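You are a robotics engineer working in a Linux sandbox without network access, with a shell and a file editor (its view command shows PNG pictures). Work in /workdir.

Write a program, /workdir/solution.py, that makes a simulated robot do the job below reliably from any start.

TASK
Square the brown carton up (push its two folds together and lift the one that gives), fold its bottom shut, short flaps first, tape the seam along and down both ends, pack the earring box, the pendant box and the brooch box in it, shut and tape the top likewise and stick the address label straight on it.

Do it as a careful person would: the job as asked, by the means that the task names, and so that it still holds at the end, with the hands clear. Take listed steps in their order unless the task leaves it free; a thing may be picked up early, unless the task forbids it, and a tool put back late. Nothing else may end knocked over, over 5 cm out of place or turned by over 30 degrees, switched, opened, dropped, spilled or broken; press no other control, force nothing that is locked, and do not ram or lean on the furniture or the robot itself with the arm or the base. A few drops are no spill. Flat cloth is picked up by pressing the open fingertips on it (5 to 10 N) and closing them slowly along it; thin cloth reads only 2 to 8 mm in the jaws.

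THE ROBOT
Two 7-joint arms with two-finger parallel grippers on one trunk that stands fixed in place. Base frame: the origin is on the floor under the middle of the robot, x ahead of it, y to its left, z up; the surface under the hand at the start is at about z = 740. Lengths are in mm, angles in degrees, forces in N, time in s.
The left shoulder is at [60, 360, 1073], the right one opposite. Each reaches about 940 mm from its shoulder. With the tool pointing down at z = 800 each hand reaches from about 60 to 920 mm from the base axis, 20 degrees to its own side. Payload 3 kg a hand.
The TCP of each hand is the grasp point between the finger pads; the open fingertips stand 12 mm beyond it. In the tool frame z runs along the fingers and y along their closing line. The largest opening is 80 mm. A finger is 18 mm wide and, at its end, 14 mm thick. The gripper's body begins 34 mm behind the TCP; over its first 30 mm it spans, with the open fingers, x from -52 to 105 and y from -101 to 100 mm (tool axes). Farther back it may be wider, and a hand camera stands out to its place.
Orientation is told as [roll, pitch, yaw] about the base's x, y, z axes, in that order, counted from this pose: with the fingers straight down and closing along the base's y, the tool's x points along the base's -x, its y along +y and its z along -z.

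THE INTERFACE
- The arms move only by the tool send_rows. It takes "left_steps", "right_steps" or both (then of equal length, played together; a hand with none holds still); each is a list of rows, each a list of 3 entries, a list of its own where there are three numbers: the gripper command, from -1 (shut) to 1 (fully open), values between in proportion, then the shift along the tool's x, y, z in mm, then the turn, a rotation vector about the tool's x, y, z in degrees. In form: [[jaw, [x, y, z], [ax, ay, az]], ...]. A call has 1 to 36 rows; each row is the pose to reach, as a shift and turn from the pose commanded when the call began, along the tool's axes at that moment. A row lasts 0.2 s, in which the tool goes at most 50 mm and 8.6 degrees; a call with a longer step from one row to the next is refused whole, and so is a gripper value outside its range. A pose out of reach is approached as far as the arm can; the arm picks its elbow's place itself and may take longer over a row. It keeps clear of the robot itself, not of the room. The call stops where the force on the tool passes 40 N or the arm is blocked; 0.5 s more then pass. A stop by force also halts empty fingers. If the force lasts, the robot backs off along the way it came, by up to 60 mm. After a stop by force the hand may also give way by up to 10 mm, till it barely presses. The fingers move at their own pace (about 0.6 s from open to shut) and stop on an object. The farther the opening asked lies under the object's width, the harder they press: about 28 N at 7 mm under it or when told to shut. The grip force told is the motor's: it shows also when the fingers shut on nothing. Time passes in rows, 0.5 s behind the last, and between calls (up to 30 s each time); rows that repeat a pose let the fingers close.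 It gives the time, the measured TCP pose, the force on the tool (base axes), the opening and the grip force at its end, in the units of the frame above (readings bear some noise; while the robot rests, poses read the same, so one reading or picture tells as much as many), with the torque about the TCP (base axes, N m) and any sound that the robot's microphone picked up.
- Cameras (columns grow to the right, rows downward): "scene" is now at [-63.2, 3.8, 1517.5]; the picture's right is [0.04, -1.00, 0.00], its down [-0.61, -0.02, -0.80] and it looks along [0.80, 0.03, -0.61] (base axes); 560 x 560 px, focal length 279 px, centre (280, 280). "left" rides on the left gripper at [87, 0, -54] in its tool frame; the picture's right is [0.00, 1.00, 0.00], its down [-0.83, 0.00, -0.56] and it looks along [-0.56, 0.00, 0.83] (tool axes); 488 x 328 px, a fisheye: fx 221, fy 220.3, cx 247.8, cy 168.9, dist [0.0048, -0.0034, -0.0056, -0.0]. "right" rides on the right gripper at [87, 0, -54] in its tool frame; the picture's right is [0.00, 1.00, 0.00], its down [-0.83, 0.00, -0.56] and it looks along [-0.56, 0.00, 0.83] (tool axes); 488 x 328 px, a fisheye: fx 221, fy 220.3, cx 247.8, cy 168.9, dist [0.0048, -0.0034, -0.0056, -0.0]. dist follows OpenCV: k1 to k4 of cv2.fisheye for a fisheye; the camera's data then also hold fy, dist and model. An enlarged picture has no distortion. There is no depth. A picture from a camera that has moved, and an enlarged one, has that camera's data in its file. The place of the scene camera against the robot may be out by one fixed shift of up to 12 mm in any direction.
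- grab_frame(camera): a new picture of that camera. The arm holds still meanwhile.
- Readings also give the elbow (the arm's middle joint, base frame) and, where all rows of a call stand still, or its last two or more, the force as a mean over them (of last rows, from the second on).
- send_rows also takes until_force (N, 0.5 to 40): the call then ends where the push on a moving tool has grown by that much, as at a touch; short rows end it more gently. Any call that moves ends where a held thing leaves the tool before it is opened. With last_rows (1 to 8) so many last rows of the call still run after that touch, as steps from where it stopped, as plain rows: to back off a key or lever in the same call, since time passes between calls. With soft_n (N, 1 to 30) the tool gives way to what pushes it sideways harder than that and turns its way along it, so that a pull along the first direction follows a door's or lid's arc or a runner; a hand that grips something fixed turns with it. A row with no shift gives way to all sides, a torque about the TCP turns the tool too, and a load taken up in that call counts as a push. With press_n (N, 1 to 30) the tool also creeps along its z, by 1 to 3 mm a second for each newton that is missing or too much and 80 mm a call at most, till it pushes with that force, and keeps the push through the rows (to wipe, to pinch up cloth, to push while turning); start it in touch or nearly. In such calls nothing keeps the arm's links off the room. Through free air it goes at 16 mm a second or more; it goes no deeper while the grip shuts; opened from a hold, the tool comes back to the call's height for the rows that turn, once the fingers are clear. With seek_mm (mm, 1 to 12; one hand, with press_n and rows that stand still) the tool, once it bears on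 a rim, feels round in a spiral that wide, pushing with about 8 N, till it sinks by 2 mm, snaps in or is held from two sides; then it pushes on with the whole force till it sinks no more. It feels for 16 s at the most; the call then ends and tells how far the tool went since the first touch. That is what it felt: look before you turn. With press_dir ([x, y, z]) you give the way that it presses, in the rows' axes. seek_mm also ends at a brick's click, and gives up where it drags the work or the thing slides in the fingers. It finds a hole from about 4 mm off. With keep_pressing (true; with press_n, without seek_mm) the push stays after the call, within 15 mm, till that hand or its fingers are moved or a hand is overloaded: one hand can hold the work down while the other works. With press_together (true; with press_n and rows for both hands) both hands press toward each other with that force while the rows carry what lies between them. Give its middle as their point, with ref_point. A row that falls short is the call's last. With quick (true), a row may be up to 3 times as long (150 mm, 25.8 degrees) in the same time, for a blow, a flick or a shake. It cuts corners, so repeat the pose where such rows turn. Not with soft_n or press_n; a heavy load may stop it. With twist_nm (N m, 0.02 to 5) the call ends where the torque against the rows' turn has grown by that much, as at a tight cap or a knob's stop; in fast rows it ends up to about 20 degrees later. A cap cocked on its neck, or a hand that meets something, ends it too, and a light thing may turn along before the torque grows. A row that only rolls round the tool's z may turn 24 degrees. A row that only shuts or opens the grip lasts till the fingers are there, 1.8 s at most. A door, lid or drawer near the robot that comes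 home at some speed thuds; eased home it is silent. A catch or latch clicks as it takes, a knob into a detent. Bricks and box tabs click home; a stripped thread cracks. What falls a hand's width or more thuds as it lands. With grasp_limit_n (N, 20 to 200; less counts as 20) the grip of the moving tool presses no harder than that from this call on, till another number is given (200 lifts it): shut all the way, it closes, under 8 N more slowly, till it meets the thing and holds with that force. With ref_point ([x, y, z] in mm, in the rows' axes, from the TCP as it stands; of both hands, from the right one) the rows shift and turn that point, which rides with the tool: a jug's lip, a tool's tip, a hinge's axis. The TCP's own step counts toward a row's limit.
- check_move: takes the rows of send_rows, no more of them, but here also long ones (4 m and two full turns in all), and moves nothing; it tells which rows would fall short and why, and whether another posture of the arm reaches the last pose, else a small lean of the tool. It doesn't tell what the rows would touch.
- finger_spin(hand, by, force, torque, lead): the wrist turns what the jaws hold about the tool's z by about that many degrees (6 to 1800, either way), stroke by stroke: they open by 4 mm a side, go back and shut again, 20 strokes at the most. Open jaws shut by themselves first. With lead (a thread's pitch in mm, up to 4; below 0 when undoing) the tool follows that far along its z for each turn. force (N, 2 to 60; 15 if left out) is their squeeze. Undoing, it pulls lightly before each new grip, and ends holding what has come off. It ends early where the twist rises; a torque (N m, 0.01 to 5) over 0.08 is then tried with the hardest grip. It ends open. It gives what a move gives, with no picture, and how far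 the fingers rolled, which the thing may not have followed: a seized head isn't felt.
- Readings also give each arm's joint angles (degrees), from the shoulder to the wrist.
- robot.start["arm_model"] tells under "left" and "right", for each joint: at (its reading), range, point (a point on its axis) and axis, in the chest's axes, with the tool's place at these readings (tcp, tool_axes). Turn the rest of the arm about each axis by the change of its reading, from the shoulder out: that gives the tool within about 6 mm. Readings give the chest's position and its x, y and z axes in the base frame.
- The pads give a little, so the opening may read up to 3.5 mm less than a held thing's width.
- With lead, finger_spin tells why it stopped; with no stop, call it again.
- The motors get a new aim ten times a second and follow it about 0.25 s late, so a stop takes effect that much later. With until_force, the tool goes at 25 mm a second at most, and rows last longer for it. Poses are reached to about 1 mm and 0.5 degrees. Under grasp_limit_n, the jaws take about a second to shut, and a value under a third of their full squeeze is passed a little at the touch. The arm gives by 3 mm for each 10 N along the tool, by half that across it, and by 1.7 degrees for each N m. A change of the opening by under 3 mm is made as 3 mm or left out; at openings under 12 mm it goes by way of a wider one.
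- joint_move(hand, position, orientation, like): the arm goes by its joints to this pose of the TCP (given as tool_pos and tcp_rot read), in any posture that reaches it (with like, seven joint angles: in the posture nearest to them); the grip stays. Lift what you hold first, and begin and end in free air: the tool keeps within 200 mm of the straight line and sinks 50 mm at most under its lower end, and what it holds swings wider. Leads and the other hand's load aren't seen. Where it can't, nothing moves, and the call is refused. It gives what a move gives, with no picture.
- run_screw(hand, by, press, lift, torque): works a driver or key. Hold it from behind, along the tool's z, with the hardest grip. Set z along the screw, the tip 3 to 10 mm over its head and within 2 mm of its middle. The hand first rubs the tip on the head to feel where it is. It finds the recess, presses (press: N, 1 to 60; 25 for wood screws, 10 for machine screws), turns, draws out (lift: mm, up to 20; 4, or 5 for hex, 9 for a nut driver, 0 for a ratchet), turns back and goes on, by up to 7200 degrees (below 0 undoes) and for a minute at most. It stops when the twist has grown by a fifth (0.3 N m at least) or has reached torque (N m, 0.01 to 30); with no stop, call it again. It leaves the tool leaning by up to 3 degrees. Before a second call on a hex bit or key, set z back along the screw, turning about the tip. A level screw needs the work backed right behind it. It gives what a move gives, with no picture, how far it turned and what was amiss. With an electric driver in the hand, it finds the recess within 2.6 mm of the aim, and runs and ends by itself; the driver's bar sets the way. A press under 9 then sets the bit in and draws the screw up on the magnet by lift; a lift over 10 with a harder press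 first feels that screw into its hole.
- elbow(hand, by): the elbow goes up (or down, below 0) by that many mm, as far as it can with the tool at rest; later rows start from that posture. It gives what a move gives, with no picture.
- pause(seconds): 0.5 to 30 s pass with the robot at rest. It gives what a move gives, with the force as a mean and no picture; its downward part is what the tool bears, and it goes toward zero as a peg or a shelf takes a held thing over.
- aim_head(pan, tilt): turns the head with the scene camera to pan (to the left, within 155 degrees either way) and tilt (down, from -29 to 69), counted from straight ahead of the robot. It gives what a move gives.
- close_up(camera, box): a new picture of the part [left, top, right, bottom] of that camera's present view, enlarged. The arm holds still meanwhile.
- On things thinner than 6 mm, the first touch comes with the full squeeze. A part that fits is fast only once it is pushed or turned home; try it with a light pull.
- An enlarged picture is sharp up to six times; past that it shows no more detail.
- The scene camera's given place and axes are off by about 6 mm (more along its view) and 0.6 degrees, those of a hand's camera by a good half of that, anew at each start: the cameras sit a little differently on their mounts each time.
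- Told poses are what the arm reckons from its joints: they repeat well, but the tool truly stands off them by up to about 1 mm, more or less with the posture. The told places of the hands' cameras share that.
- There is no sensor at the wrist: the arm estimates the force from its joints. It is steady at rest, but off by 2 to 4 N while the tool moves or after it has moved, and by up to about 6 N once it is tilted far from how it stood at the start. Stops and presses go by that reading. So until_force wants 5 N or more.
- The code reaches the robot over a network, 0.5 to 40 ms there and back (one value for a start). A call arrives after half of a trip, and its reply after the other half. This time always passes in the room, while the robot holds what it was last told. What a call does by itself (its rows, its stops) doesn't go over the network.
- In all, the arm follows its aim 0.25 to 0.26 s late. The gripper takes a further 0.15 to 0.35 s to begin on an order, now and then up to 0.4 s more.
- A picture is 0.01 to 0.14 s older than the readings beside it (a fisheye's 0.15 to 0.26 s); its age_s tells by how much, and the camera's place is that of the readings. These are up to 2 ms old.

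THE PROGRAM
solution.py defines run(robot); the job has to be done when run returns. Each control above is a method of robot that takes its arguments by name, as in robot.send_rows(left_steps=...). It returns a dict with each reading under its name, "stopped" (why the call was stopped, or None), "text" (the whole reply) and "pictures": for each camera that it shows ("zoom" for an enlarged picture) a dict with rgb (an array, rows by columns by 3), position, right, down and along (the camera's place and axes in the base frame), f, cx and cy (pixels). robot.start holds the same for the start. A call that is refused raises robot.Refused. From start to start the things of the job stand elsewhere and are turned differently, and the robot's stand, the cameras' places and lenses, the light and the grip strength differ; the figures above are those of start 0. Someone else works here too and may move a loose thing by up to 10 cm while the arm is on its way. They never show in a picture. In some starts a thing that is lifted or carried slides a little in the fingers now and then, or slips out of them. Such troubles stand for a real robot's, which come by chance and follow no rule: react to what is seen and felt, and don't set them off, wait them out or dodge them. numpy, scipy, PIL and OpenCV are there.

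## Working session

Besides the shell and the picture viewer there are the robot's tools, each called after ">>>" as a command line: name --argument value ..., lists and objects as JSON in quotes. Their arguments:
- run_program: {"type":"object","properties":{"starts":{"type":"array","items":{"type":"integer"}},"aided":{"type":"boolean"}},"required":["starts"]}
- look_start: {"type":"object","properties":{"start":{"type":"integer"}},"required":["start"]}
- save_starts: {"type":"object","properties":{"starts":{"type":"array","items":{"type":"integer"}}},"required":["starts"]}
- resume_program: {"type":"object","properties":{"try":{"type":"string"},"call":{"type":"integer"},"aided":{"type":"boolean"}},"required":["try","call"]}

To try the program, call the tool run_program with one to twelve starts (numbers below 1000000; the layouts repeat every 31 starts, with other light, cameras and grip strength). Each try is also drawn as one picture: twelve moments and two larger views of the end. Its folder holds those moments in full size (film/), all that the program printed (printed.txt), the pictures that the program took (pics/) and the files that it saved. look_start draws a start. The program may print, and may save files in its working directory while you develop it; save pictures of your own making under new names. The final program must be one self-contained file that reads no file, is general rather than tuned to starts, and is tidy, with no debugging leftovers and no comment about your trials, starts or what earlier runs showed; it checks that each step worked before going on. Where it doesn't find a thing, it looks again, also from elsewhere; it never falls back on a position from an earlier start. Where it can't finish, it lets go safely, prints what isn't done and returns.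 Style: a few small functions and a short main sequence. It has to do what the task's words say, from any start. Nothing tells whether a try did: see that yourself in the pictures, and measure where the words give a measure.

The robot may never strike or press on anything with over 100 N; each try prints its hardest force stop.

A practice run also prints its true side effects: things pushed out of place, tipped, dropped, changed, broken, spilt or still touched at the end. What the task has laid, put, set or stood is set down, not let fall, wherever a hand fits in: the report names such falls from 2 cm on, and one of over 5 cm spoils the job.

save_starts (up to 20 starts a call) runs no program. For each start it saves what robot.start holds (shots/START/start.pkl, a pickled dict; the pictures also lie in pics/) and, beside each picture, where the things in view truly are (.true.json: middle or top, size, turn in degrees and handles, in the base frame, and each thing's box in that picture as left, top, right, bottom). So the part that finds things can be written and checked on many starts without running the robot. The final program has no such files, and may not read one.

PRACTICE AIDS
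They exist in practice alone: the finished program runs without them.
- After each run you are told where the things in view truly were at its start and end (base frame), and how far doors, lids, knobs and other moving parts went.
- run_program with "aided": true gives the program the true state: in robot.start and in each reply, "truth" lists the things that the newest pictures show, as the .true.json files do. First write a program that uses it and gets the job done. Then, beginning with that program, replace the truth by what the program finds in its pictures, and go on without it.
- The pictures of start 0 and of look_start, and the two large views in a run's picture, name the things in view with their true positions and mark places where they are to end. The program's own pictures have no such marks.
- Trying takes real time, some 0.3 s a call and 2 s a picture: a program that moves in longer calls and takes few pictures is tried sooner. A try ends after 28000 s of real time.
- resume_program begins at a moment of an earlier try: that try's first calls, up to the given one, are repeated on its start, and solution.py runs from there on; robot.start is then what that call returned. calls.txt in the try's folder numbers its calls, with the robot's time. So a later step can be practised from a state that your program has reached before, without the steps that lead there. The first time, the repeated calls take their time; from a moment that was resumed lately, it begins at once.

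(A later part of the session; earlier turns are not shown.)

```bash
cd /workdir && cat dev/p3_box.py; ls runs/086_start193 runs/086_start193/pics | head -80; grep -n "take_label\|lay_label\|label" runs/086_start193/printed.txt | cut -c1-260 | head -80
```

```text
# ------------------------------------------------------------------- boxes

CUBE_EDGES = np.array([p for p in product(np.linspace(-1, 1, 7), repeat=3) if np.sort(np.abs(p))[1] == 1])
CARRIES = [Grip(hand, quarter, tilt, 6 - tilt / 8) for hand, tilt, quarter in product(SIDE, (0, 25, 45), range(4))]
PULLS = (0, 10), (2, 10), (0, 42), (1, 35), (3, 35)     # the camera's quarter and the fingers' tilt


def box_shape(name, at):
    return box_form(name)(*at)


def feeder_shape(label):
    return np.vstack([cuboid_shape(size, FEEDER_TOP, *(label.O + label.X * behind)[:2], bearing(label.X))
                      for size, behind in (((122, 120, 75), 26), ((114, 76, 20), 0))])


def region(x0, x1, y0, y1, top=TABLE + 30):
    return cuboid_shape((x1 - x0, y1 - y0, 300), top, (x0 + x1) / 2, (y0 + y1) / 2, 0)


def gap(one, other):
    """The least distance between two shapes up to 20 mm, below 0 where they overlap."""
    other = other[(distance(other, one[:, 3]).T < np.linalg.norm(one[:, 4], axis=1) + 20).any(axis=1)]
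    return min(distance(a, (CUBE_EDGES * b[:, None, 4] @ b[:, :3] + b[:, None, 3]).reshape(-1, 3)).min(initial=20)
               for a, b in ((one, other), (other, one)))


def on_box(name, at, grip, slack=22, up=0):
    """The hand's pose at a box, its fingers slack mm wider than the box."""
    size, camera = BOXES[name], heading(at[2] + 90 * grip.quarter)
    return Pose(vec(*at[:2], TABLE + size[2] + up - grip.depth),
                axes(leaning(camera, grip.tilt), camera), size[1 - grip.quarter % 2] + slack)


def shoulder_to_wrist(hand, pose):
    return pose.p - pose.R[:, 2] * 210 - vec(60, SIDE[hand] * 360, 1073)


def within_reach(hand, pose):
    arm = shoulder_to_wrist(hand, pose)
    return np.linalg.norm(arm) < 785 and -15 < SIDE[hand] * (swing_and_twist(hand, pose.R)[3] - bearing(arm)) < 280


def wrist_shape(hand, pose):
    """The housing of the wrist, which stands out from the tool's axis towards the shoulder."""
    R = axes(pose.R[:, 2], -shoulder_to_wrist(hand, pose))
    return block(pose.p + R @ vec(88, 0, -210), (55, 100, 55), R)[None]


def pulling(name, at, grip, up):
    """Shut fingers that lean away from their shoulder, their tips up mm over the box's lid."""
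    away = bearing(at[:2] - (60, SIDE[grip.hand] * 360))
    R = axes(leaning(heading(away), grip.tilt), heading(away + 90 * grip.quarter))
    lowest = vec(-9, -13.5, -12) * np.sign(R[2].round(2))
    return Pose(vec(*at[:2], TABLE + BOXES[name][2] + up) - heading(away) * 12 - R @ lowest, R, 0)


class Places:
    """Where the carton is worked on: far enough onto the table not to tip, and within both hands' reach."""

    def __init__(self, table, gun):
        x, further = table.front + 100, table.front - 530
        y = max(-180 + .8 * further, gun.O[1] + max(0, -110 * gun.X[1]) + 390)
        self.flat = place(x - 10, y, -90)
        self.across = place(x + 10, y, -90, RIM_BOTTOM_UP)
        self.ahead = partial(place, x, y, -4 - further / 6)
        self.packing = place(x - 38, -98 + 1.4 * further, -90, RIM_UPRIGHT)

    def packing_zone(self):
        x, y, _ = self.packing.O
        return region(0, x + 85, y - 145, y + 115)

    def work_zone(self, flat):
        """What has to be free of boxes: the way of the flat carton, the work places and the left hand's room."""
        x, y, _ = self.flat.O
        ways = [lying_shape(at, flat.O[1] + (y - flat.O[1]) * k, bearing(flat.X) * (1 - k) - 90 * k)
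                for at, k in ((flat.O[0], 0), (x, 0), (x, .5))]
        lean, packing = self.ahead().Y[0], self.packing.O
        return np.vstack([*ways, region(0, x + 145, -600, y + 125), region(0, x + 110 + 180 * lean, y, y + 200),
                          region(0, x + 60, y, y + 250), region(0, packing[0] + 145, y, packing[1] + 145)])


class Layout:
    """Plans how to get the boxes out of a zone and to where they can be picked up for packing."""

    def __init__(self, arms, table, feeder, carton, packing, zone, first):
        self.arms, self.table, self.zone, self.first = arms, table, zone, first
        fixed = [feeder, region(table.front + 400, 1200, -600, 600, 1000)]
        self.now = np.vstack([*fixed, carton])
        self.later = np.vstack([*fixed, standing_shape(RIM_UPRIGHT, *packing.O[:2], -90, 0, -46, 0, -46, 0)])

    def possible(self, name, at, grips, obstacles):
        """Those of the grips that the box fits into, that touch nothing else and that the arm can reach."""
        for grip in grips:
            pose, lifted = on_box(name, at, grip), on_box(name, at, grip, up=50)
            if pose.jaw <= 80 and within_reach(grip.hand, pose):
                shapes = [hand_shape(pose), hand_shape(lifted), wrist_shape(grip.hand, pose),
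                          moved(box_shape(name, at), np.eye(3), UP * 50)]
                way = [shifted(pose, UP * 100), pose]
                if gap(np.vstack(shapes), obstacles) > 6 and self.arms.reaches(grip.hand, way):
                    yield grip

    def at_packing(self, name, boxes):
        """What will stand about when it is this box's turn to be packed."""
        order = list(BOXES)
        return np.vstack([self.later] + [box_shape(other, boxes[other]) for other in order[order.index(name) + 1:]
                                         if other in boxes])

    def packing_grips(self, name, boxes):
        grips = [Grip(LEFT, quarter, PACKING_TILT, 4 * (name != next(iter(BOXES)))) for quarter in (0, 2, 1, 3)]
        return self.possible(name, boxes[name], grips, self.at_packing(name, boxes))

    def fault(self, name, boxes):
        """0 for a box that is ready to be packed, 1 if it can be readied in its turn, 2 if not, 3 in the zone.

        3 more if it has to be moved now and no grip can get at it.
        """
        at = boxes[name]
        if gap(box_shape(name, at), self.zone) < 0:
            fault = 3
        elif any(self.packing_grips(name, boxes)):
            return 0
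        elif name != self.first and any(self.possible(name, at, CARRIES, self.at_packing(name, boxes))):
            return 1
        else:
            fault = 2
        return fault + 3 * (not any(self.carrying_grips(name, boxes)))

    def faults(self, boxes):
        return sum(self.fault(name, boxes) for name in boxes)

    def obstacles(self, name, boxes):
        return np.vstack([self.now] + [box_shape(*other) for other in boxes.items() if other[0] != name])

    def spots(self, name, boxes):
        """Free places and turns for a box, those with room about them and far to the left first."""
        front, left = self.table
        off_table = region(0, 1200, left, 900), region(0, front, -600, 900)
        taken = np.vstack([self.obstacles(name, boxes), self.zone, *off_table])
        grid = np.array([(x, y, TABLE + 15) for x in range(front + 40, 830, 10) for y in range(left - 40, -60, -10)])
        room = distance(taken, grid).min(axis=1)
        for n in np.argsort(-np.minimum(room, 42) - grid[:, 1] / 20 + grid[:, 0] / 200):
            turned = (vec(*grid[n, :2], yaw) for yaw in (0, 90, 180, 270, 45, 135, 225, 315) if room[n] > 32)
            yield from (at for at in turned if gap(box_shape(name, at), taken) > 10)

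    def carrying_grips(self, name, boxes):
        return self.possible(name, boxes[name], CARRIES, self.obstacles(name, boxes))

    def carries(self, boxes, perfect):
        """Each box, grip and new place that lessen the faults, or leave none that the box has a part in."""
        faults = self.faults(boxes)
        for name in boxes:
            grips = list(self.carrying_grips(name, boxes))
            without = self.faults({other: at for other, at in boxes.items() if other != name})
            for to in self.spots(name, boxes) if grips and without < faults else ():
                for grip in self.possible(name, to, grips, self.obstacles(name, boxes)):
                    if self.faults({**boxes, name: to}) > (without if perfect else faults - 1):
                        break
                    yield Move(carry_box, name, grip, to), [on_box(name, at, grip, up=up)
                                                            for at in (boxes[name], to) for up in (80, 0, 80)]

    def pulls(self, boxes, names, most):
        """Each way to slide one of the named boxes that leaves at most so many faults, the best first."""
        found = []
        for far, name, way in product((70, 35), names, (150, 180, 120, 210, 90, 240)):
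            path, obstacles = boxes[name] + np.linspace(0, far, 5)[:, None] * heading(way), self.obstacles(name, boxes)
            if (path[-1][0] > self.table.front + 50 and path[-1][1] < self.table.left - 50
                    and gap(np.vstack([box_shape(name, at) for at in path[1:]]), obstacles) > 2):
                faults = self.faults({**boxes, name: path[-1]})
                for (quarter, tilt), hand in product(PULLS if faults <= most else (), SIDE):
                    grip = Grip(hand, quarter, tilt, 0)
                    hands = [pulling(name, at, grip, 0) for at in path]
                    if within_reach(hand, hands[0]) and gap(np.vstack([*map(hand_shape, hands)]), obstacles) > 5:
                        move = Move(pull_box, name, grip, path[-1])
                        found.append((faults, move, [shifted(hands[0], UP * 80), *hands]))
        yield from (pull[1:] for pull in sorted(found, key=lambda pull: pull[0]))

    def next_move(self, boxes):
        """The best move that the arm can make, or None."""
        faults, walled_in = self.faults(boxes), [name for name, at in boxes.items() if self.fault(name, {name: at}) > 3]
        for kind in (self.pulls(boxes, walled_in, faults + 1), self.carries(boxes, True), self.carries(boxes, False),
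                     self.pulls(boxes, boxes, faults - 1)) if faults else ():
            for move, way in islice(kind, 25):
                if self.arms.reaches(move.grip.hand, way):
                    return move
        return None

    def plan(self, boxes):
        """The moves that leave the fewest faults, over all orders of taking the boxes."""
        plans = [(self.faults(boxes), [])]
        for order in permutations(boxes):
            state, moves = {name: boxes[name] for name in order}, []
            while len(moves) < 8 and (move := self.next_move(state)):
                state[move.name] = move.to
                moves.append(move)
            if not self.faults(state):
                return moves
            plans.append((self.faults(state), moves))
        return min(plans, key=lambda plan: (plan[0], len(plan[1])))[1]


def take_box(arms, eyes, name, at, grip):
    """Looks again from just above the box, takes it and lifts it off the table."""
    arms.travel({grip.hand: on_box(name, at, grip, up=60)}, 980)
    at = eyes.box_below(grip.hand, name, at)
    pose = on_box(name, at, grip)
    take(arms, grip.hand, pose, pose.jaw - 24.5, pose.jaw - 23)


def carry_box(arms, eyes, name, at, grip, to):
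    take_box(arms, eyes, name, at, grip)
    put_down(arms, grip.hand, on_box(name, to, grip), 870)


def pull_box(arms, eyes, name, at, grip, to):
    """Slides a box that no grip can get at along the table, under the fingertips."""
    arms.travel({grip.hand: pulling(name, at, grip, 50)}, 980)
    eyes.box_below(grip.hand, name, at)
    arms.move({grip.hand: pulling(name, at, grip, 12)}, 15)
    arms.move({grip.hand: pulling(name, at, grip, -3)}, 3)
    arms.move({grip.hand: [pulling(name, to, grip, -3), pulling(name, to, grip, 40)]}, 8)


def lower_in(arms, carton, name, grip):
    """Stacks the held box in the middle of the carton, clear of the short flaps' sweep. The seam lies across."""
    floor = TABLE + CARD + sum(BOXES[other][2] for other in list(BOXES)[:list(BOXES).index(name)])
    at = vec(*(carton.O - carton.Y * 10)[:2], bearing(-carton.Y) - 90 * grip.quarter)

    def hand(bottom, slack=-2.5):
        return on_box(name, at, grip, slack, bottom - TABLE)
    arms.move({LEFT: arms.route(LEFT, hand(RIM_UPRIGHT + 40), RIM_UPRIGHT + 125)}, 25)
    arms.move({LEFT: hand(floor + 25)}, 10, until_force=12)
    arms.attempt({LEFT: hand(floor + 1.5)}, 4, until_force=10)
    arms.grip(LEFT, hand(floor, 14).jaw)
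    arms.move({LEFT: hand(RIM_UPRIGHT + 60, 14)}, 12)
runs/086_start193:
calls.txt
film
film.png
log.txt
pics
printed.txt
solution.py
views.pkl

runs/086_start193/pics:
000_left.json
000_left.png
000_right.json
000_right.png
000_scene.json
000_scene.png
002_zoom.json
002_zoom.png
006_right.json
006_right.png
010_right.json
010_right.png
014_right.json
014_right.png
019_left.json
019_left.png
023_left.json
023_left.png
025_zoom.json
025_zoom.png
026_zoom.json
026_zoom.png
028_zoom.json
028_zoom.png
032_right.json
032_right.png
035_right.json
035_right.png
038_zoom.json
038_zoom.png
039_zoom.json
039_zoom.png
093_left.json
093_left.png
106_zoom.json
106_zoom.png
107_zoom.json
107_zoom.png
126_left.json
126_left.png
141_zoom.json
141_zoom.png
142_zoom.json
142_zoom.png
151_zoom.json
151_zoom.png
152_zoom.json
152_zoom.png
161_zoom.json
161_zoom.png
162_zoom.json
162_zoom.png
168_zoom.json
168_zoom.png
179_zoom.json
179_zoom.png
180_zoom.json
180_zoom.png
191_zoom.json
191_zoom.png
197_zoom.json
197_zoom.png
206_zoom.json
206_zoom.png
228_zoom.json
228_zoom.png
229_zoom.json
229_zoom.png
236_left.json
1:Stopped because a move was stopped: stopped in row 4 (left hand): the force on the tool passed its limit at 51 N (the readings are from after the stop); the commanded pose is now the measured one. Not done: stick the label on, put the tape gun back
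```

```bash
cd /workdir && grep -n "put_label_on" runs/086_start193/log.txt | cut -c1-230 | head -70; ls runs/086_start193/pics | tail -24; ls runs/086_start193/film
```

```text
425:== #485 put_label_on t=1098 03:16:46
593_zoom.json
593_zoom.png
594_zoom.json
594_zoom.png
596_zoom.json
596_zoom.png
603_zoom.json
603_zoom.png
604_zoom.json
604_zoom.png
605_zoom.json
605_zoom.png
607_zoom.json
607_zoom.png
616_zoom.json
616_zoom.png
617_zoom.json
617_zoom.png
618_zoom.json
618_zoom.png
621_zoom.json
621_zoom.png
630_right.json
630_right.png
00_0s.png
01_45s.png
02_81s.png
03_147s.png
04_207s.png
05_296s.png
06_423s.png
07_583s.png
08_769s.png
09_952s.png
10_1118s.png
11_1291s.png
```

View /workdir/runs/086_start193/film.png

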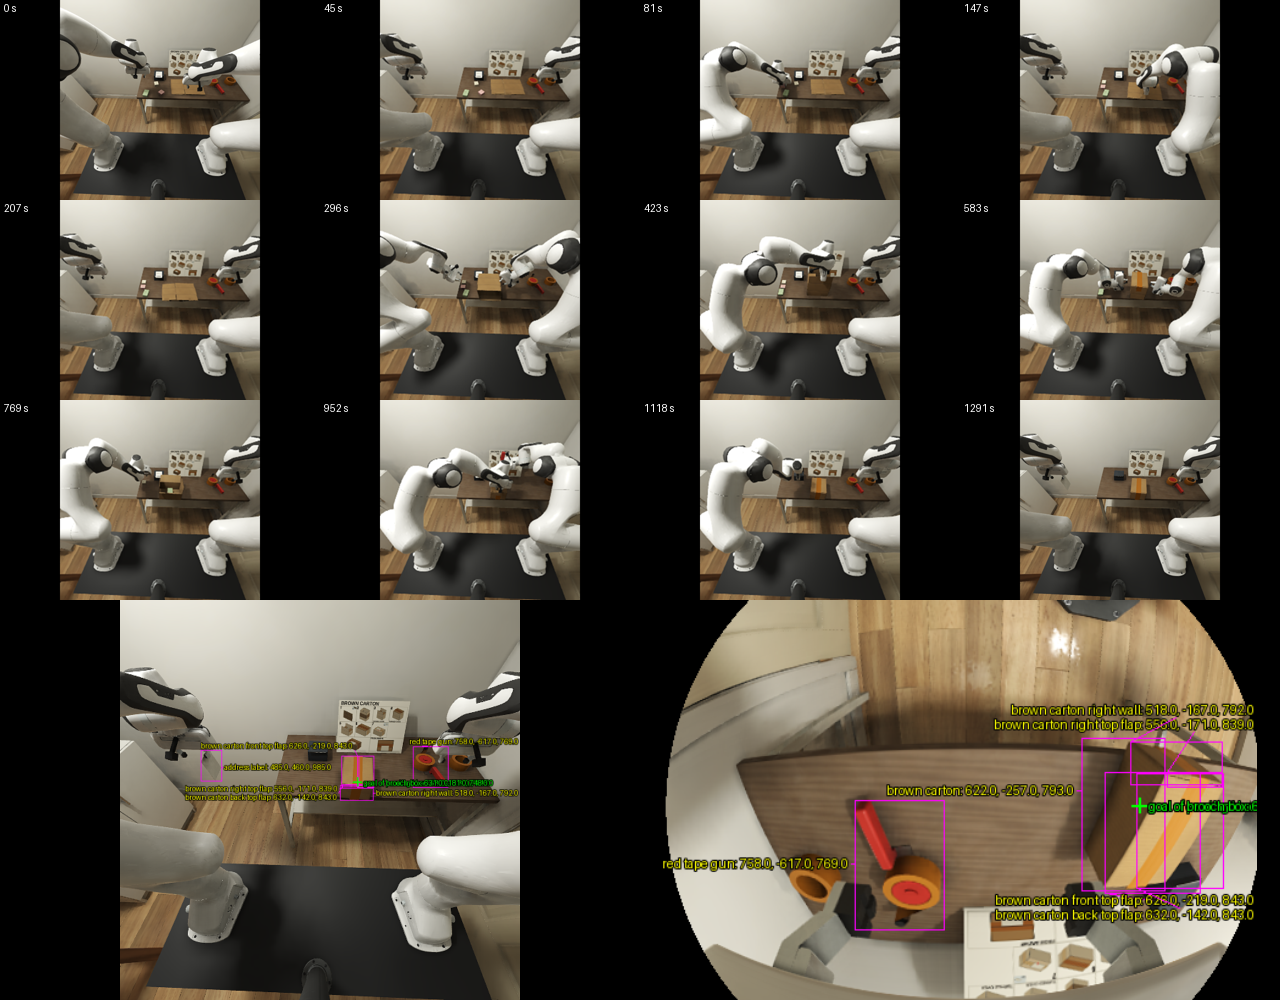

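```bash
cd /workdir && sed -n 425,500p runs/086_start193/log.txt | cut -c1-250; cat dev/aid.py | head -150
```

```text
== #485 put_label_on t=1098 03:16:46
   see #486 address label NONE 0.33 None
   see #487 s address label [842  35   0] 0.97,0.98,0.98,0.71,0.71,0.98,0.73 err [ 2.  -0.3 -0.4]
#488 take_label:6 lF[0 0 -3]w34 rF[1 0 2]w78 Bt=90 Ft=90 Lt=90 Lw=88 Rt=90 bro:627,-256,792/173/90 ear:636,-168,759/174/0 pen:636,-169,787/-6/0 bro:637,-169,817/-97/0 add:840,35,815/-90/0 03:16:55  
#489 take_label:7 lF[-1 3 -4]w34 rF[2 0 1]w78 Bt=90 Ft=90 Lt=90 Lw=88 Rt=90 bro:627,-256,792/173/90 ear:636,-168,759/174/0 pen:636,-169,787/-6/0 bro:637,-169,817/-97/0 add:840,35,815/-90/0 03:16:57  
#490 take_label:8 lF[1 4 2]w0 rF[2 0 2]w78 Bt=90 Ft=90 Lt=90 Lw=88 Rt=90 bro:627,-256,792/173/90 ear:636,-168,759/174/0 pen:636,-169,787/-6/0 bro:637,-169,817/-97/0 add:835,35,839/-90/41 03:17:00  
#491 grip:5 lF[1 4 2]w0 rF[2 0 2]w78 Bt=90 Ft=90 Lt=90 Lw=88 Rt=90 bro:627,-256,792/173/90 ear:636,-168,759/174/0 pen:636,-169,787/-6/0 bro:637,-169,817/-97/0 add:835,35,840/-90/42   
#492 take_label:10 lF[-1 1 -4]w0g35 rF[2 0 2]w78 Bt=90 Ft=90 Lt=90 Lw=88 Rt=90 bro:627,-256,792/173/90 ear:636,-168,759/174/0 pen:636,-169,787/-6/0 bro:637,-169,817/-97/0 add:791,35,882/-90/53 03:17:09  
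#494 lay_label:10 lF[-1 1 -4]w0g35 rF[1 -1 2]w0 Bt=90 Ft=90 Lt=90 Lw=88 Rt=90 bro:627,-256,792/173/90 ear:636,-168,759/174/0 pen:636,-169,787/-6/0 bro:637,-169,817/-97/0 add:654,-148,908/-97/41 03:17:19  
#495 lay_label:11 lF[-1 1 -4]w0g35 rF[-5 -1 19]w0 Bt=90 Ft=90 Lt=90 Lw=88 Rt=90 bro:627,-257,792/173/90 ear:636,-168,759/174/0 pen:636,-169,788/-6/0 bro:637,-169,818/-97/0 add:653,-148,908/-97/43 03:17:22  
#496 lay_label:12 lF[-3 2 -4]w0g35 rF[-4 -1 19]w0 Bt=90 Ft=90 Lt=90 Lw=88 Rt=90 bro:627,-257,792/173/90 ear:636,-168,759/174/0 pen:636,-169,787/-6/0 bro:637,-169,817/-96/0 add:639,-147,858/-98/0 03:17:28  
#497 lay_label:14 lF[-2 2 -5]w14 rF[-4 -1 18]w0 Bt=90 Ft=90 Lt=90 Lw=88 Rt=90 bro:628,-257,792/173/90 ear:636,-168,759/174/0 pen:637,-169,788/-6/0 bro:637,-169,818/-96/0 add:638,-146,858/-98/14 03:17:31  
#498 lay_label:15 lF[1 2 -4]w14 rF[-3 -1 18]w0 Bt=90 Ft=90 Lt=90 Lw=88 Rt=90 bro:628,-257,792/173/90 ear:636,-168,759/174/0 pen:637,-169,788/-6/0 bro:637,-169,818/-96/0 add:600,-143,858/-99/14 03:17:35  
#499 lay_label:17 lF[0 2 -3]w14 rF[2 -3 0]w0 Bt=90 Ft=90 Lt=90 Lw=88 Rt=90 bro:627,-257,792/173/90 ear:636,-168,758/174/0 pen:636,-169,787/-6/0 bro:637,-169,817/-96/0 add:591,-113,883/-102/43 03:17:37  
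#500 lay_label:18 lF[0 2 -3]w14 rF[0 0 1]w0 Bt=90 Ft=90 Lt=90 Lw=88 Rt=90 bro:627,-257,792/173/90 ear:636,-168,758/174/0 pen:637,-169,787/-6/0 bro:637,-169,817/-96/0 add:591,-113,883/-101/43 03:17:41  
#501 park:3 lF[-1 1 -2]w80 rF[1 -2 2]w80 Bt=90 Ft=90 Lt=90 Rt=90 bro:627,-257,792/173/90 ear:636,-168,758/174/0 pen:637,-169,787/-6/0 bro:637,-169,817/-96/0 add:484,472,986/-17/80 red:758,-617,769/9/0   
   see #502 s standing [ 635 -179   -7] 0.67,0.74,0.75 err [-1.8  1.9 -0.5]
   see #503 address label NONE 0.31 None
TROUBLE the label is not on the carton lF[-1 1 -2]w80 rF[1 -2 2]w80 Bt=90 Ft=90 Lt=90 Rt=90 bro:627,-257,792/173/90 ear:636,-168,758/174/0 pen:637,-169,787/-6/0 bro:637,-169,817/-96/0 add:485,467,985/-50/88 red:758,-617,769/9/0
#505 grip:5 lF[-1 1 -3]w80 rF[1 -1 2]w80 Bt=90 Ft=90 Lt=90 Rt=90 bro:627,-257,792/173/90 ear:636,-168,758/174/0 pen:637,-169,787/-6/0 bro:637,-169,817/-96/0 add:482,460,985/-1/90 red:758,-617,769/9/0   
#506 let_go:6 lF[-1 1 -2]w80 rF[0 -2 -1]w80 Ft=90 Rt=90 bro:627,-257,792/173/90 ear:636,-168,758/174/0 pen:637,-169,787/-6/0 bro:637,-169,817/-96/0 add:482,460,985/0/90   
#507 grip:5 lF[-1 1 -2]w80 rF[0 -2 -1]w80 Ft=90 Rt=90 bro:627,-257,792/173/90 ear:636,-168,758/174/0 pen:637,-169,787/-6/0 bro:637,-169,817/-96/0 add:483,460,985/0/90   
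#508 let_go:6 lF[-1 2 -4]w80 rF[1 -2 0]w80 Ft=90 Rt=90 bro:627,-257,792/173/90 ear:636,-168,758/174/0 pen:637,-169,787/-6/0 bro:637,-169,817/-96/0 add:484,460,1035/-1/90   
#509 park:3 lF[-1 0 -1]w80 rF[1 0 2]w80 Bt=90 Ft=90 Lt=90 Rt=90 bro:627,-257,792/173/90 ear:636,-168,758/174/0 pen:637,-169,787/-6/0 bro:637,-169,817/-96/0 add:485,460,985/0/90 red:758,-617,769/9/0   
#510 park:3 lF[-1 0 -1]w80 rF[1 0 2]w80 Bt=90 Ft=90 Lt=90 Rt=90 bro:627,-257,792/173/90 ear:636,-168,758/174/0 pen:637,-169,787/-6/0 bro:637,-169,817/-96/0 add:485,460,985/0/90 red:758,-617,769/9/0   
   see #511 s standing [ 635 -179   -7] 0.67,0.74,0.75 err [-1.7  1.8 -0.5]
   see #512 address label NONE 0.31 None
   see #513 s address label [ 875 -116    0] 0.46,0.71,0.71,0.71,0.47,0.48,0.43 err [ 389.6 -576.    89.6]
#514 take_label:6 lF[-1 3 -2]w33 rF[1 -1 1]w80 Bt=90 Ft=90 Lt=90 Lw=88 Rt=90 bro:627,-256,792/173/90 ear:636,-167,758/174/0 pen:636,-169,787/-6/0 bro:636,-169,817/-96/0 add:806,-120,836/-94/53 03:18:17  STOP stopped in row 24 (left hand): the force o
TROUBLE a move was stopped: stopped in row 24 (left hand): the force on the tool passed its limit at 40 N (the readings are from after the stop); the commanded pose is now the measured one lF[-1 3 -2]w33 rF[1 -1 1]w80 Bt=90 Ft=90 Lt=90 Lw=88 Rt=90 br
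#516 grip:5 lF[-1 3 -3]w33 rF[1 -1 1]w80 Bt=90 Ft=90 Lt=90 Lw=88 Rt=90 bro:627,-256,792/173/90 ear:636,-167,758/174/0 pen:636,-169,787/-6/0 bro:636,-169,817/-96/0 add:807,-120,837/-94/53   
#517 let_go:6 lF[0 2 -3]w33 rF[0 0 1]w80 Bt=90 Ft=90 Lt=89 Lw=88 Rt=90 bro:627,-256,792/173/90 ear:636,-167,758/174/0 pen:636,-169,787/-6/0 bro:636,-169,817/-96/0 add:807,-121,837/-94/53   
#518 grip:5 lF[-1 2 -4]w45 rF[0 0 1]w80 Bt=90 Ft=90 Lt=89 Lw=88 Rt=89 bro:627,-256,792/173/90 ear:636,-167,758/174/0 pen:636,-169,787/-6/0 bro:636,-169,817/-96/0 add:803,-121,832/-94/53   
#519 let_go:6 lF[-1 1 -4]w45 rF[0 0 1]w80 Bt=90 Ft=90 Lt=89 Lw=88 Rt=89 bro:627,-256,792/173/90 ear:636,-167,758/174/0 pen:636,-169,787/-6/0 bro:636,-169,817/-96/0 add:766,-121,864/-95/53   
#520 park:3 lF[0 0 -3]w80 rF[-2 1 2]w80 Bt=90 Ft=90 Lt=89 Rt=89 bro:627,-256,792/173/90 ear:636,-167,758/174/0 pen:636,-169,787/-6/0 bro:636,-169,817/-96/0 add:484,477,986/-16/74 red:758,-617,769/9/0   
#522 park:3 lF[-1 2 -3]w80 rF[-1 0 2]w80 Bt=90 Ft=90 Lt=89 Rt=89 bro:627,-256,792/173/90 ear:636,-167,758/174/0 pen:636,-169,787/-6/0 bro:636,-169,817/-96/0 add:487,467,985/-71/90 red:758,-617,769/9/0   
   see #523 s standing [ 634 -179   -7] 0.69,0.75,0.76 err [-2.1  1.2 -0.4]
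   see #524 address label NONE 0.31 None
   see #525 s address label [ 875 -116    0] 0.71,0.71,0.71,0.46,0.71,0.46,0.42 err [ 389.6 -581.   -44.4]
#526 take_label:6 lF[0 3 0]w34 rF[-1 -3 2]w80 Bt=90 Ft=90 Lt=89 Lw=88 Rt=89 bro:627,-256,792/173/90 ear:636,-167,758/174/0 pen:636,-169,787/-6/0 bro:636,-169,817/-96/0 add:807,-119,836/-94/53 03:18:47  STOP stopped in row 24 (left hand): the force on
TROUBLE a move was stopped: stopped in row 24 (left hand): the force on the tool passed its limit at 40 N (the readings are from after the stop); the commanded pose is now the measured one lF[0 3 0]w34 rF[-1 -3 2]w80 Bt=90 Ft=90 Lt=89 Lw=88 Rt=89 bro
#528 grip:5 lF[0 3 0]w34 rF[-1 -3 2]w80 Bt=90 Ft=90 Lt=89 Lw=88 Rt=89 bro:627,-256,792/173/90 ear:636,-167,758/174/0 pen:636,-169,787/-6/0 bro:636,-169,817/-96/0 add:807,-119,836/-94/53   
#529 let_go:6 lF[0 3 -1]w34 rF[1 1 3]w80 Bt=90 Ft=90 Lt=89 Lw=88 Rt=89 bro:627,-256,792/173/90 ear:636,-167,758/174/0 pen:636,-169,787/-6/0 bro:636,-169,817/-96/0 add:807,-119,836/-94/53   
#530 grip:5 lF[1 2 -1]w46 rF[1 1 3]w80 Bt=90 Ft=90 Lt=89 Lw=88 Rt=89 bro:627,-256,792/173/90 ear:636,-167,758/174/0 pen:636,-169,787/-6/0 bro:636,-169,817/-96/0 add:803,-120,832/-94/53   
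#531 let_go:6 lF[0 3 -5]w46 rF[1 1 3]w80 Bt=90 Ft=90 Lt=89 Lw=88 Rt=89 bro:627,-256,792/173/90 ear:636,-167,758/174/0 pen:636,-169,787/-6/0 bro:636,-169,817/-96/0 add:766,-121,864/-95/53   
#532 park:3 lF[0 1 -3]w80 rF[1 0 3]w80 Bt=90 Ft=90 Lt=89 Rt=89 bro:627,-256,792/173/90 ear:636,-167,758/174/0 pen:636,-169,787/-6/0 bro:636,-169,817/-96/0 add:483,462,984/-22/88 red:758,-617,769/9/0   
#534 park:3 lF[0 1 -2]w80 rF[2 0 2]w80 Bt=90 Ft=90 Lt=89 Rt=89 bro:627,-256,792/173/90 ear:636,-167,758/174/0 pen:636,-169,787/-6/0 bro:636,-169,817/-96/0 add:485,462,985/-26/90 red:758,-617,769/9/0   
   see #535 s standing [ 634 -178   -7] 0.67,0.75,0.75 err [-2.2  1.3 -0.4]
   see #536 address label NONE 0.31 None
   see #537 s address label [ 875 -116    0] 0.71,0.71,0.71,0.44,0.71,0.44,0.42 err [ 389.6 -576.    89.6]
#538 take_label:6 lF[-1 3 0]w34 rF[2 0 -1]w80 Bt=90 Ft=90 Lt=89 Lw=88 Rt=89 bro:627,-256,792/173/90 ear:635,-167,758/174/0 pen:636,-169,787/-6/0 bro:636,-169,817/-96/0 add:807,-120,836/-94/53 03:19:20  STOP stopped in row 24 (left hand): the force on
TROUBLE a move was stopped: stopped in row 24 (left hand): the force on the tool passed its limit at 40 N (the readings are from after the stop); the commanded pose is now the measured one lF[-1 3 0]w34 rF[2 0 -1]w80 Bt=90 Ft=90 Lt=89 Lw=88 Rt=89 bro
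#540 grip:5 lF[-1 3 -1]w34 rF[2 0 -1]w80 Bt=90 Ft=90 Lt=89 Lw=88 Rt=89 bro:627,-256,792/173/90 ear:635,-167,758/174/0 pen:636,-169,787/-6/0 bro:636,-169,817/-96/0 add:807,-120,836/-94/53   
#541 let_go:6 lF[0 3 -1]w34 rF[1 1 1]w80 Bt=90 Ft=90 Lt=89 Lw=88 Rt=89 bro:627,-256,793/173/90 ear:635,-167,758/174/0 pen:636,-169,787/-6/0 bro:636,-169,817/-96/0 add:807,-120,836/-94/53   
#542 grip:5 lF[0 2 -2]w46 rF[1 1 1]w80 Bt=90 Ft=90 Lt=89 Lw=88 Rt=89 bro:627,-256,793/173/90 ear:635,-167,758/174/0 pen:636,-169,787/-6/0 bro:636,-169,817/-96/0 add:803,-121,832/-94/53   
#543 let_go:6 lF[1 2 -4]w46 rF[1 0 1]w80 Bt=90 Ft=90 Lt=89 Lw=88 Rt=89 bro:627,-256,793/173/90 ear:635,-167,758/174/0 pen:636,-169,787/-6/0 bro:636,-169,817/-96/0 add:766,-121,865/-94/53   
#544 park:3 lF[0 0 -2]w80 rF[0 -2 2]w80 Bt=90 Ft=90 Lt=89 Rt=89 bro:627,-256,793/173/90 ear:635,-167,758/174/0 pen:636,-169,787/-6/0 bro:636,-169,817/-96/0 add:484,477,986/-7/74 red:758,-617,769/9/0   
#545 park:3 lF[-1 0 -1]w80 rF[0 -2 3]w80 Bt=90 Ft=90 Lt=89 Rt=89 bro:627,-256,793/173/90 ear:635,-167,758/174/0 pen:636,-169,787/-6/0 bro:636,-169,817/-96/0 add:483,462,984/-40/93 red:758,-617,769/9/0   
   see #546 s standing [ 634 -178   -7] 0.68,0.74,0.74 err [-2.5  1.5 -0.3]
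   see #547 address label NONE 0.34 None
   see #548 s address label [ 875 -116    0] 0.71,0.71,0.71,0.47,0.71,0.47,0.42 err [ 390.6 -576.    89.6]
#549 take_label:6 lF[-3 3 -2]w34 rF[0 -1 2]w80 Bt=90 Ft=90 Lt=89 Lw=88 Rt=89 bro:627,-256,793/173/90 ear:635,-167,758/174/0 pen:635,-169,787/-6/0 bro:636,-169,817/-96/0 add:808,-121,836/-94/53 03:19:55  STOP stopped in row 24 (left hand): the force o
TROUBLE a move was stopped: stopped in row 24 (left hand): the force on the tool passed its limit at 40 N (the readings are from after the stop); the commanded pose is now the measured one lF[-3 3 -2]w34 rF[0 -1 2]w80 Bt=90 Ft=90 Lt=89 Lw=88 Rt=89 br
#551 grip:5 lF[-1 3 -3]w34 rF[0 -1 2]w80 Bt=90 Ft=90 Lt=89 Lw=88 Rt=89 bro:627,-256,793/173/90 ear:635,-167,758/174/0 pen:635,-169,787/-6/0 bro:636,-169,817/-96/0 add:808,-121,836/-94/53   
#552 let_go:6 lF[-1 3 -4]w34 rF[0 0 0]w80 Bt=90 Ft=90 Lt=89 Lw=88 Rt=89 bro:627,-256,793/173/90 ear:635,-167,758/174/0 pen:635,-169,787/-6/0 bro:636,-169,817/-96/0 add:808,-121,836/-94/53   
#553 grip:5 lF[-1 2 -4]w46 rF[0 0 0]w80 Bt=90 Ft=90 Lt=89 Lw=88 Rt=89 bro:627,-256,793/173/90 ear:635,-167,758/174/0 pen:635,-169,787/-6/0 bro:636,-169,817/-96/0 add:804,-121,832/-94/53   
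#554 let_go:6 lF[0 1 -5]w46 rF[0 0 0]w80 Bt=90 Ft=90 Lt=89 Lw=88 Rt=89 bro:627,-256,793/173/90 ear:635,-167,758/174/0 pen:635,-169,787/-6/0 bro:636,-169,817/-96/0 add:766,-121,865/-95/53   
#555 park:3 lF[0 1 -1]w79 rF[1 0 3]w80 Bt=90 Ft=90 Lt=89 Rt=89 bro:627,-256,793/173/90 ear:635,-167,758/174/0 pen:635,-169,787/-6/0 bro:636,-169,817/-96/0 add:483,479,986/-6/72 red:758,-617,769/9/0   
#557 park:3 lF[-1 0 -2]w79 rF[3 0 2]w80 Bt=90 Ft=90 Lt=89 Rt=89 bro:627,-256,793/173/90 ear:635,-167,758/174/0 pen:635,-169,787/-6/0 bro:636,-169,817/-96/0 add:486,463,985/-25/90 red:758,-617,769/9/0   
   see #558 s standing [ 634 -178   -7] 0.67,0.75,0.75 err [-2.5  1.6 -0.2]
   see #559 address label NONE 0.31 None
   see #560 s address label [ 875 -116    0] 0.71,0.71,0.71,0.71,0.45,0.45,0.51 err [ 388.6 -577.   -89.4]
#561 take_label:6 lF[4 3 17]w34 rF[0 -1 2]w80 Bt=90 Ft=90 Lt=89 Lw=88 Rt=89 bro:626,-256,793/173/90 ear:635,-167,758/174/0 pen:635,-169,787/-6/0 bro:635,-169,817/-96/0 add:807,-121,832/-94/54 03:20:30  
#562 take_label:7 lF[-2 1 -4]w34 rF[0 -2 2]w80 Bt=90 Ft=90 Lt=89 Lw=88 Rt=89 bro:622,-257,793/173/90 ear:630,-168,758/174/0 pen:630,-169,787/-6/0 bro:631,-169,817/-96/0 add:802,-123,824/-95/60 03:20:32  STOP stopped in row 4 (left hand): the force on
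TROUBLE a move was stopped: stopped in row 4 (left hand): the force on the tool passed its limit at 51 N (the readings are from after the stop); the commanded pose is now the measured one lF[-2 1 -4]w34 rF[0 -2 2]w80 Bt=90 Ft=90 Lt=89 Lw=88 Rt=89 bro
#564 grip:5 lF[0 2 -1]w34 rF[-1 -2 2]w80 Bt=90 Ft=90 Lt=89 Lw=88 Rt=89 bro:622,-257,793/173/90 ear:630,-168,758/174/0 pen:630,-170,787/-6/0 bro:631,-169,817/-96/0 add:807,-122,827/-94/56   


# ------------------------------------------------------------ dev only
import json, pickle, sys, time
_LOG = open('log.txt', 'a')
def log(*a):
    _LOG.write(' '.join(str(x) for x in a) + '\n'); _LOG.flush()
np.set_printoptions(precision=1, suppress=True, linewidth=200)
_SH = {'bottom': 'b', 'top': 't', 'left': 'L', 'right': 'R', 'front': 'F', 'back': 'B', 'flap': '', 'wall': 'w', 'brown': '', 'carton': ''}
def truth(r):
    T = r.get('truth', []); T = T['things'] if isinstance(T, dict) else T
    return {t['name']: t for t in T}
class Counted:
    def __init__(s, robot): s._r = robot; s.n = 0; s.start = robot.start; s.Refused = robot.Refused; s.last = robot.start; s.heard = ''
    def __getattr__(s, name):
        f = getattr(s._r, name)
        def g(**k):
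            r = f(**k); s.n += 1
            if 'truth' in r: s.last = r
            s.heard += ''.join(l.replace('heard:', '') for l in r['text'].split('\n') if 'heard' in l)
            return r
        return g
_R = [None]; _KEPT = []; _SHARES = []
def state(arms):
    T = truth(arms.robot.last)
    a = ' '.join(sorted(''.join(_SH.get(w, w) for w in n.split()) + '=%d' % t['now'] for n, t in T.items() if 'now' in t and abs(t['now']) > 1.5 and not ('bottom' in n and abs(t['now'] - 90) < 1.5) and 'back wall' not in n and 'right wall' not in n))
    c = ['%s:%d,%d,%d/%d/%d' % (n[:3], *t['centre'], t['yaw'], t.get('tilt') or 0) for n, t in T.items() if n in ('brown carton', 'address label', 'red tape gun', *BOXES)]
    return ' '.join([*[(f"{h[0]}F{arms.force(h).round().astype(int)}w{arms.width(h):.0f}"+(f"g{arms.now[h+'_gripper_force']:.0f}" if arms.holding[h] else '')).replace('  ', ' ').replace('[ ', '[') for h in SIDE], a, *c])
def after(owner, name):
    def deco(post):
        f = getattr(owner, name)
        def g(*a, **k):
            try: r = f(*a, **k)
            except Failed as e:
                post(e, *a, **k); raise
            post(r, *a, **k); return r
        g.__name__ = name; setattr(owner, name, g)
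    return deco
@after(Arms, 'attempt')
def _(r, arms, *a, **k):
    fr = sys._getframe(2)
    while fr.f_code.co_name in ('move', 'shift', 'travel', 'g', 'attempt'): fr = fr.f_back
    log('#%d' % arms.robot.n, '%s:%d' % (fr.f_code.co_name, fr.f_lineno - fr.f_code.co_firstlineno), state(arms), time.strftime('%H:%M:%S') * ('label' in fr.f_code.co_name), 'HEARD' + arms.robot.heard if arms.robot.heard else '', 'STOP ' + r if r else ''); arms.robot.heard = ''
def keep(eyes, camera, view):
    _KEPT.append(dict(n=eyes.robot.n, camera=camera, picture=view.picture, error=view.error.copy(), hand=None if camera == 'scene' else tuple(eyes.arms.measured(camera, eyes.arms.width(camera))), truth=truth(eyes.robot.last), told=[]))
after(Eyes, 'head')(lambda v, eyes, *a: keep(eyes, 'scene', v))
after(Eyes, 'hand')(lambda v, eyes, hand: keep(eyes, hand, v))
_refine = refine
def refine(*a, **k):
    r = _refine(*a, **k); _SHARES.append('%.2f' % r[1]); return r
def told(what, pose, rim=None):
    if not _KEPT: return
    T = _KEPT[-1]['truth']; err = ''; sh = ','.join(_SHARES); _SHARES.clear()
    if pose is None or isinstance(pose, Exception): return log('   see #%d' % _R[0].n, what, 'NONE', sh, pose)
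    _KEPT[-1]['told'].append((what, pose, sh, rim))
    t = T.get(what) or (T.get('brown carton') if what in ('lying', 'standing') else None)
    if t:
        c = vec(*t['centre'][:2]); yaw = t['yaw'] + 90 * (what in ('pendant box', 'address label'))
        if what == 'standing':
            n = heading(t['yaw'] + 90)[:2]; c = c + n * 76.75 * np.sign((pose[:2] - c) @ n)
        err = 'err %s' % np.r_[pose[:2] - c, wrap(pose[2] - yaw, 90 if 'ear' in what else 180)]
    log('   see #%d' % _R[0].n, _KEPT[-1]['camera'][0], what, pose.round().astype(int), sh, err)
def _pl(p, more=()): return np.r_[p.O[:2], bearing(p.X), list(more)]
def _bad(r): return r is None or isinstance(r, Exception)
after(Eyes, 'lying')(lambda r, *a: told('lying', r if _bad(r) else _pl(*r)))
after(Eyes, 'standing')(lambda r, e, g, *a: told('standing', r if _bad(r) else _pl(*r), g.O[2]))
after(Eyes, 'pale_things')(lambda r, e, v, shapes, *a: [(_SHARES.clear(), told(n, r.get(n))) for n in shapes if n in BOXES])
after(Eyes, 'box_below')(lambda r, e, h, n, g: told(n, r))
after(Eyes, 'label')(lambda r, *a: told('address label', r if _bad(r) else _pl(r)))
after(Eyes, 'label_on')(lambda r, *a: told('address label', r if _bad(r) else _pl(r)))
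after(Eyes, 'taped')(lambda r, *a: log('   taped', r))
after(Eyes, 'gun_below')(lambda r, *a: told('red tape gun', r if _bad(r) else np.r_[(r.O + r.X * 26 + r.Y * 15.5)[:2], bearing(r.X)]))
after(Eyes, 'calibrate')(lambda r, e, *a: (log('   calibrated', r, *_SHARES, *[x.round(1).tolist() for x in e.errors.values()]), _SHARES.clear()))
def dump():
    pickle.dump(_KEPT, open('views.pkl', 'wb'))
if 'Job' in globals():
    after(Layout, 'plan')(lambda r, lay, boxes: log('   plan', [lay.fault(n, boxes) for n in boxes], *['%s %s %s%d/%d %s;' % (m.act.__name__[:4], m.name[:3], m.grip.hand[0], m.grip.quarter, m.grip.tilt, m.to.astype(int)) for m in r]))
    after(Job, 'look_round')(lambda r, j: log('   table', j.eyes.table, j.places and j.places.flat.O))
    _let_go = Job.let_go
    def let_go(job):
        log('TROUBLE', sys.exc_info()[1] or sys._getframe(1).f_locals.get('reason'), state(job.arms)); job.eyes.head(vec(680, -100, 800), 450); _let_go(job)
    Job.let_go = let_go
    _do = Job.do
    def do(job, step):
        log('== #%d' % job.arms.robot.n, getattr(step, '__name__', None) or step.args, 't=%d' % job.arms.now['t'], time.strftime('%H:%M:%S')); return _do(job, step)
    Job.do = do
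    _run = run
    def run(robot):
        _R[0] = Counted(robot)
        try: _run(_R[0])
        finally: log('== end', time.strftime('%H:%M:%S')); dump()
```

```bash
cd /workdir; for r in runs/08[2-6]_*; do if [ -f $r/log.txt ]; then echo -n "${r#runs/} "; grep -E "take_label:(8|10) |lay_label:(10|12|14|15|17|18) " $r/log.txt | head -8 | grep -o "add:[^ ]*" | sed 's/add://' | tr '\n' ' '; echo; fi; done
```

```text
082_start120 
083_start157 856,96,827/-94/0 801,101,882/-94/52 637,-137,858/-95/0 636,-137,857/-95/4 632,-137,846/-95/3 
083_start158 875,11,838/-98/41 830,17,882/-98/52 643,-138,858/-95/1 640,-138,858/-95/14 637,-138,845/-95/1 
083_start159 844,135,828/-90/0 789,135,882/-90/52 641,-121,859/-95/1 638,-121,858/-95/14 636,-120,845/-95/0 
083_start161 843,35,826/-90/0 790,36,882/-90/52 644,-136,859/-96/1 642,-136,857/-96/0 638,-136,845/-96/0 
083_start162 852,35,825/-90/0 799,35,877/-90/52 648,-137,857/-95/0 647,-137,854/-95/0 644,-137,846/-95/0 
083_start163 863,85,840/-77/41 819,75,881/-77/53 639,-147,858/-94/0 637,-147,857/-94/3 633,-147,846/-94/3 
083_start164 751,199,827/-79/0 697,190,880/-80/53 642,-135,858/-94/1 639,-135,857/-95/11 637,-134,845/-94/0 
083_start165 902,123,827/-110/0 850,141,878/-110/53 694,-64,860/-102/29 695,-64,856/-102/0 691,-63,845/-102/0 
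083_start166 776,65,827/-88/0 720,62,882/-88/53 640,-147,858/-95/0 637,-146,858/-95/11 634,-146,845/-95/0 
083_start168 850,135,826/-90/0 794,135,876/-90/53 649,-116,857/-94/25 647,-116,856/-94/10 645,-116,845/-94/1 
083_start169 827,145,827/-107/30 778,159,882/-107/52 639,-141,858/-95/0 638,-141,857/-95/3 634,-140,846/-95/3 
083_start171 
084_start171 853,-4,839/-89/41 807,-5,881/-89/53 657,-145,908/-95/41 642,-144,858/-95/0 641,-144,857/-95/0 637,-144,845/-95/0 636,-143,845/-95/0 
084_start172 819,130,827/-78/0 765,118,880/-78/53 658,-101,907/-95/41 644,-100,858/-95/0 641,-100,858/-96/12 638,-100,845/-95/0 638,-100,845/-95/0 
084_start173 855,11,839/-83/40 809,5,878/-83/53 659,-139,906/-95/41 647,-137,858/-95/0 644,-137,856/-95/11 642,-137,845/-95/1 642,-137,845/-95/0 
084_start174 807,241,827/-79/0 753,231,879/-79/53 654,-103,906/-94/42 638,-102,859/-94/28 638,-102,857/-94/12 636,-101,845/-94/0 636,-101,845/-94/0 
084_start175 844,148,826/-83/0 790,140,881/-83/53 652,-142,908/-93/41 640,-142,858/-93/1 637,-141,858/-93/13 635,-141,845/-93/0 635,-141,845/-93/0 
084_start176 868,55,839/-94/41 824,58,882/-94/52 636,-137,908/-95/42 621,-135,858/-94/0 620,-135,857/-95/0 616,-135,845/-95/0 616,-135,845/-95/0 
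084_start177 844,-15,827/-90/0 790,-15,880/-90/53 652,-145,907/-94/41 638,-145,858/-94/0 635,-145,858/-94/14 633,-145,845/-94/0 633,-145,845/-94/0 
084_start178 831,141,840/-83/42 788,136,882/-83/53 702,-113,908/-102/43 690,-111,858/-102/0 687,-111,858/-102/14 685,-110,845/-102/0 685,-110,845/-102/0 
084_start179 833,135,840/-90/41 788,136,883/-90/53 651,-121,908/-96/45 639,-119,859/-96/2 636,-119,859/-96/15 634,-119,845/-96/0 634,-119,845/-96/0 
084_start180 836,277,825/-69/0 784,259,878/-69/53 707,-116,904/-104/44 690,-112,863/-104/35 692,-112,856/-104/15 690,-111,845/-104/0 690,-111,845/-104/0 
084_start181 835,84,825/-66/0 785,60,877/-66/53 660,-139,904/-95/41 645,-137,858/-95/0 644,-136,855/-95/10 643,-135,845/-95/0 643,-135,845/-95/0 
084_start182 847,136,839/-72/41 804,122,882/-72/53 658,-135,908/-95/42 644,-134,858/-95/0 641,-133,858/-95/13 639,-133,845/-95/0 638,-133,845/-95/0 
086_start193 835,35,839/-90/41 791,35,882/-90/53 654,-148,908/-97/41 639,-147,858/-98/0 638,-146,858/-98/14 600,-143,858/-99/14 591,-113,883/-102/43 591,-113,883/-101/43 
086_start194 872,87,828/-77/0 819,74,883/-77/53 652,-148,909/-94/41 636,-147,859/-94/2 635,-147,857/-94/1 631,-146,845/-94/1 631,-146,845/-94/1 631,-146,845/-94/1 
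086_start195 753,200,827/-79/0 699,190,879/-79/53 657,-128,906/-94/42 641,-127,859/-94/28 641,-127,856/-94/3 639,-127,846/-94/3 639,-126,846/-94/3 639,-126,846/-94/3 
086_start196 887,128,840/-110/42 846,142,882/-110/53 703,-66,907/-102/44 691,-64,858/-102/0 688,-63,858/-102/11 685,-63,845/-102/0 685,-62,845/-102/0 685,-62,845/-102/0 
086_start197 779,66,825/-88/0 724,64,878/-88/53 658,-141,905/-94/42 646,-140,858/-94/0 643,-139,856/-94/11 641,-139,845/-94/0 641,-139,845/-94/0 641,-139,845/-94/0 
086_start199 
086_start200 830,144,827/-107/0 779,159,882/-107/53 652,-142,907/-95/45 639,-141,858/-95/0 637,-141,858/-95/8 634,-141,845/-95/0 634,-141,845/-95/0 634,-141,845/-95/0 
086_start202 851,-4,839/-89/41 807,-5,882/-89/52 655,-140,909/-94/41 641,-139,859/-94/0 639,-139,858/-94/14 637,-139,845/-94/0 636,-139,845/-94/0 636,-138,845/-94/0 
086_start203 820,130,827/-78/0 765,119,879/-78/52 656,-117,906/-96/41 641,-117,858/-96/0 640,-116,856/-96/0 636,-116,845/-96/0 636,-116,845/-96/0 636,-116,845/-96/0 
086_start204 864,12,824/-83/0 809,4,878/-83/53 659,-145,906/-94/41 644,-145,858/-94/0 642,-145,855/-94/0 640,-144,845/-94/0 639,-144,845/-94/0 639,-144,845/-94/0 
086_start205 793,238,840/-80/42 751,231,884/-80/53 652,-97,910/-95/41 638,-95,859/-95/2 636,-95,859/-95/15 633,-94,845/-95/0 633,-94,845/-95/0 634,-94,845/-95/0 
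086_start206 850,148,827/-83/0 796,142,880/-84/53 654,-168,907/-97/41 639,-167,858/-97/0 636,-166,858/-97/14 634,-166,845/-97/0 634,-166,845/-97/0 634,-166,845/-97/0 
```

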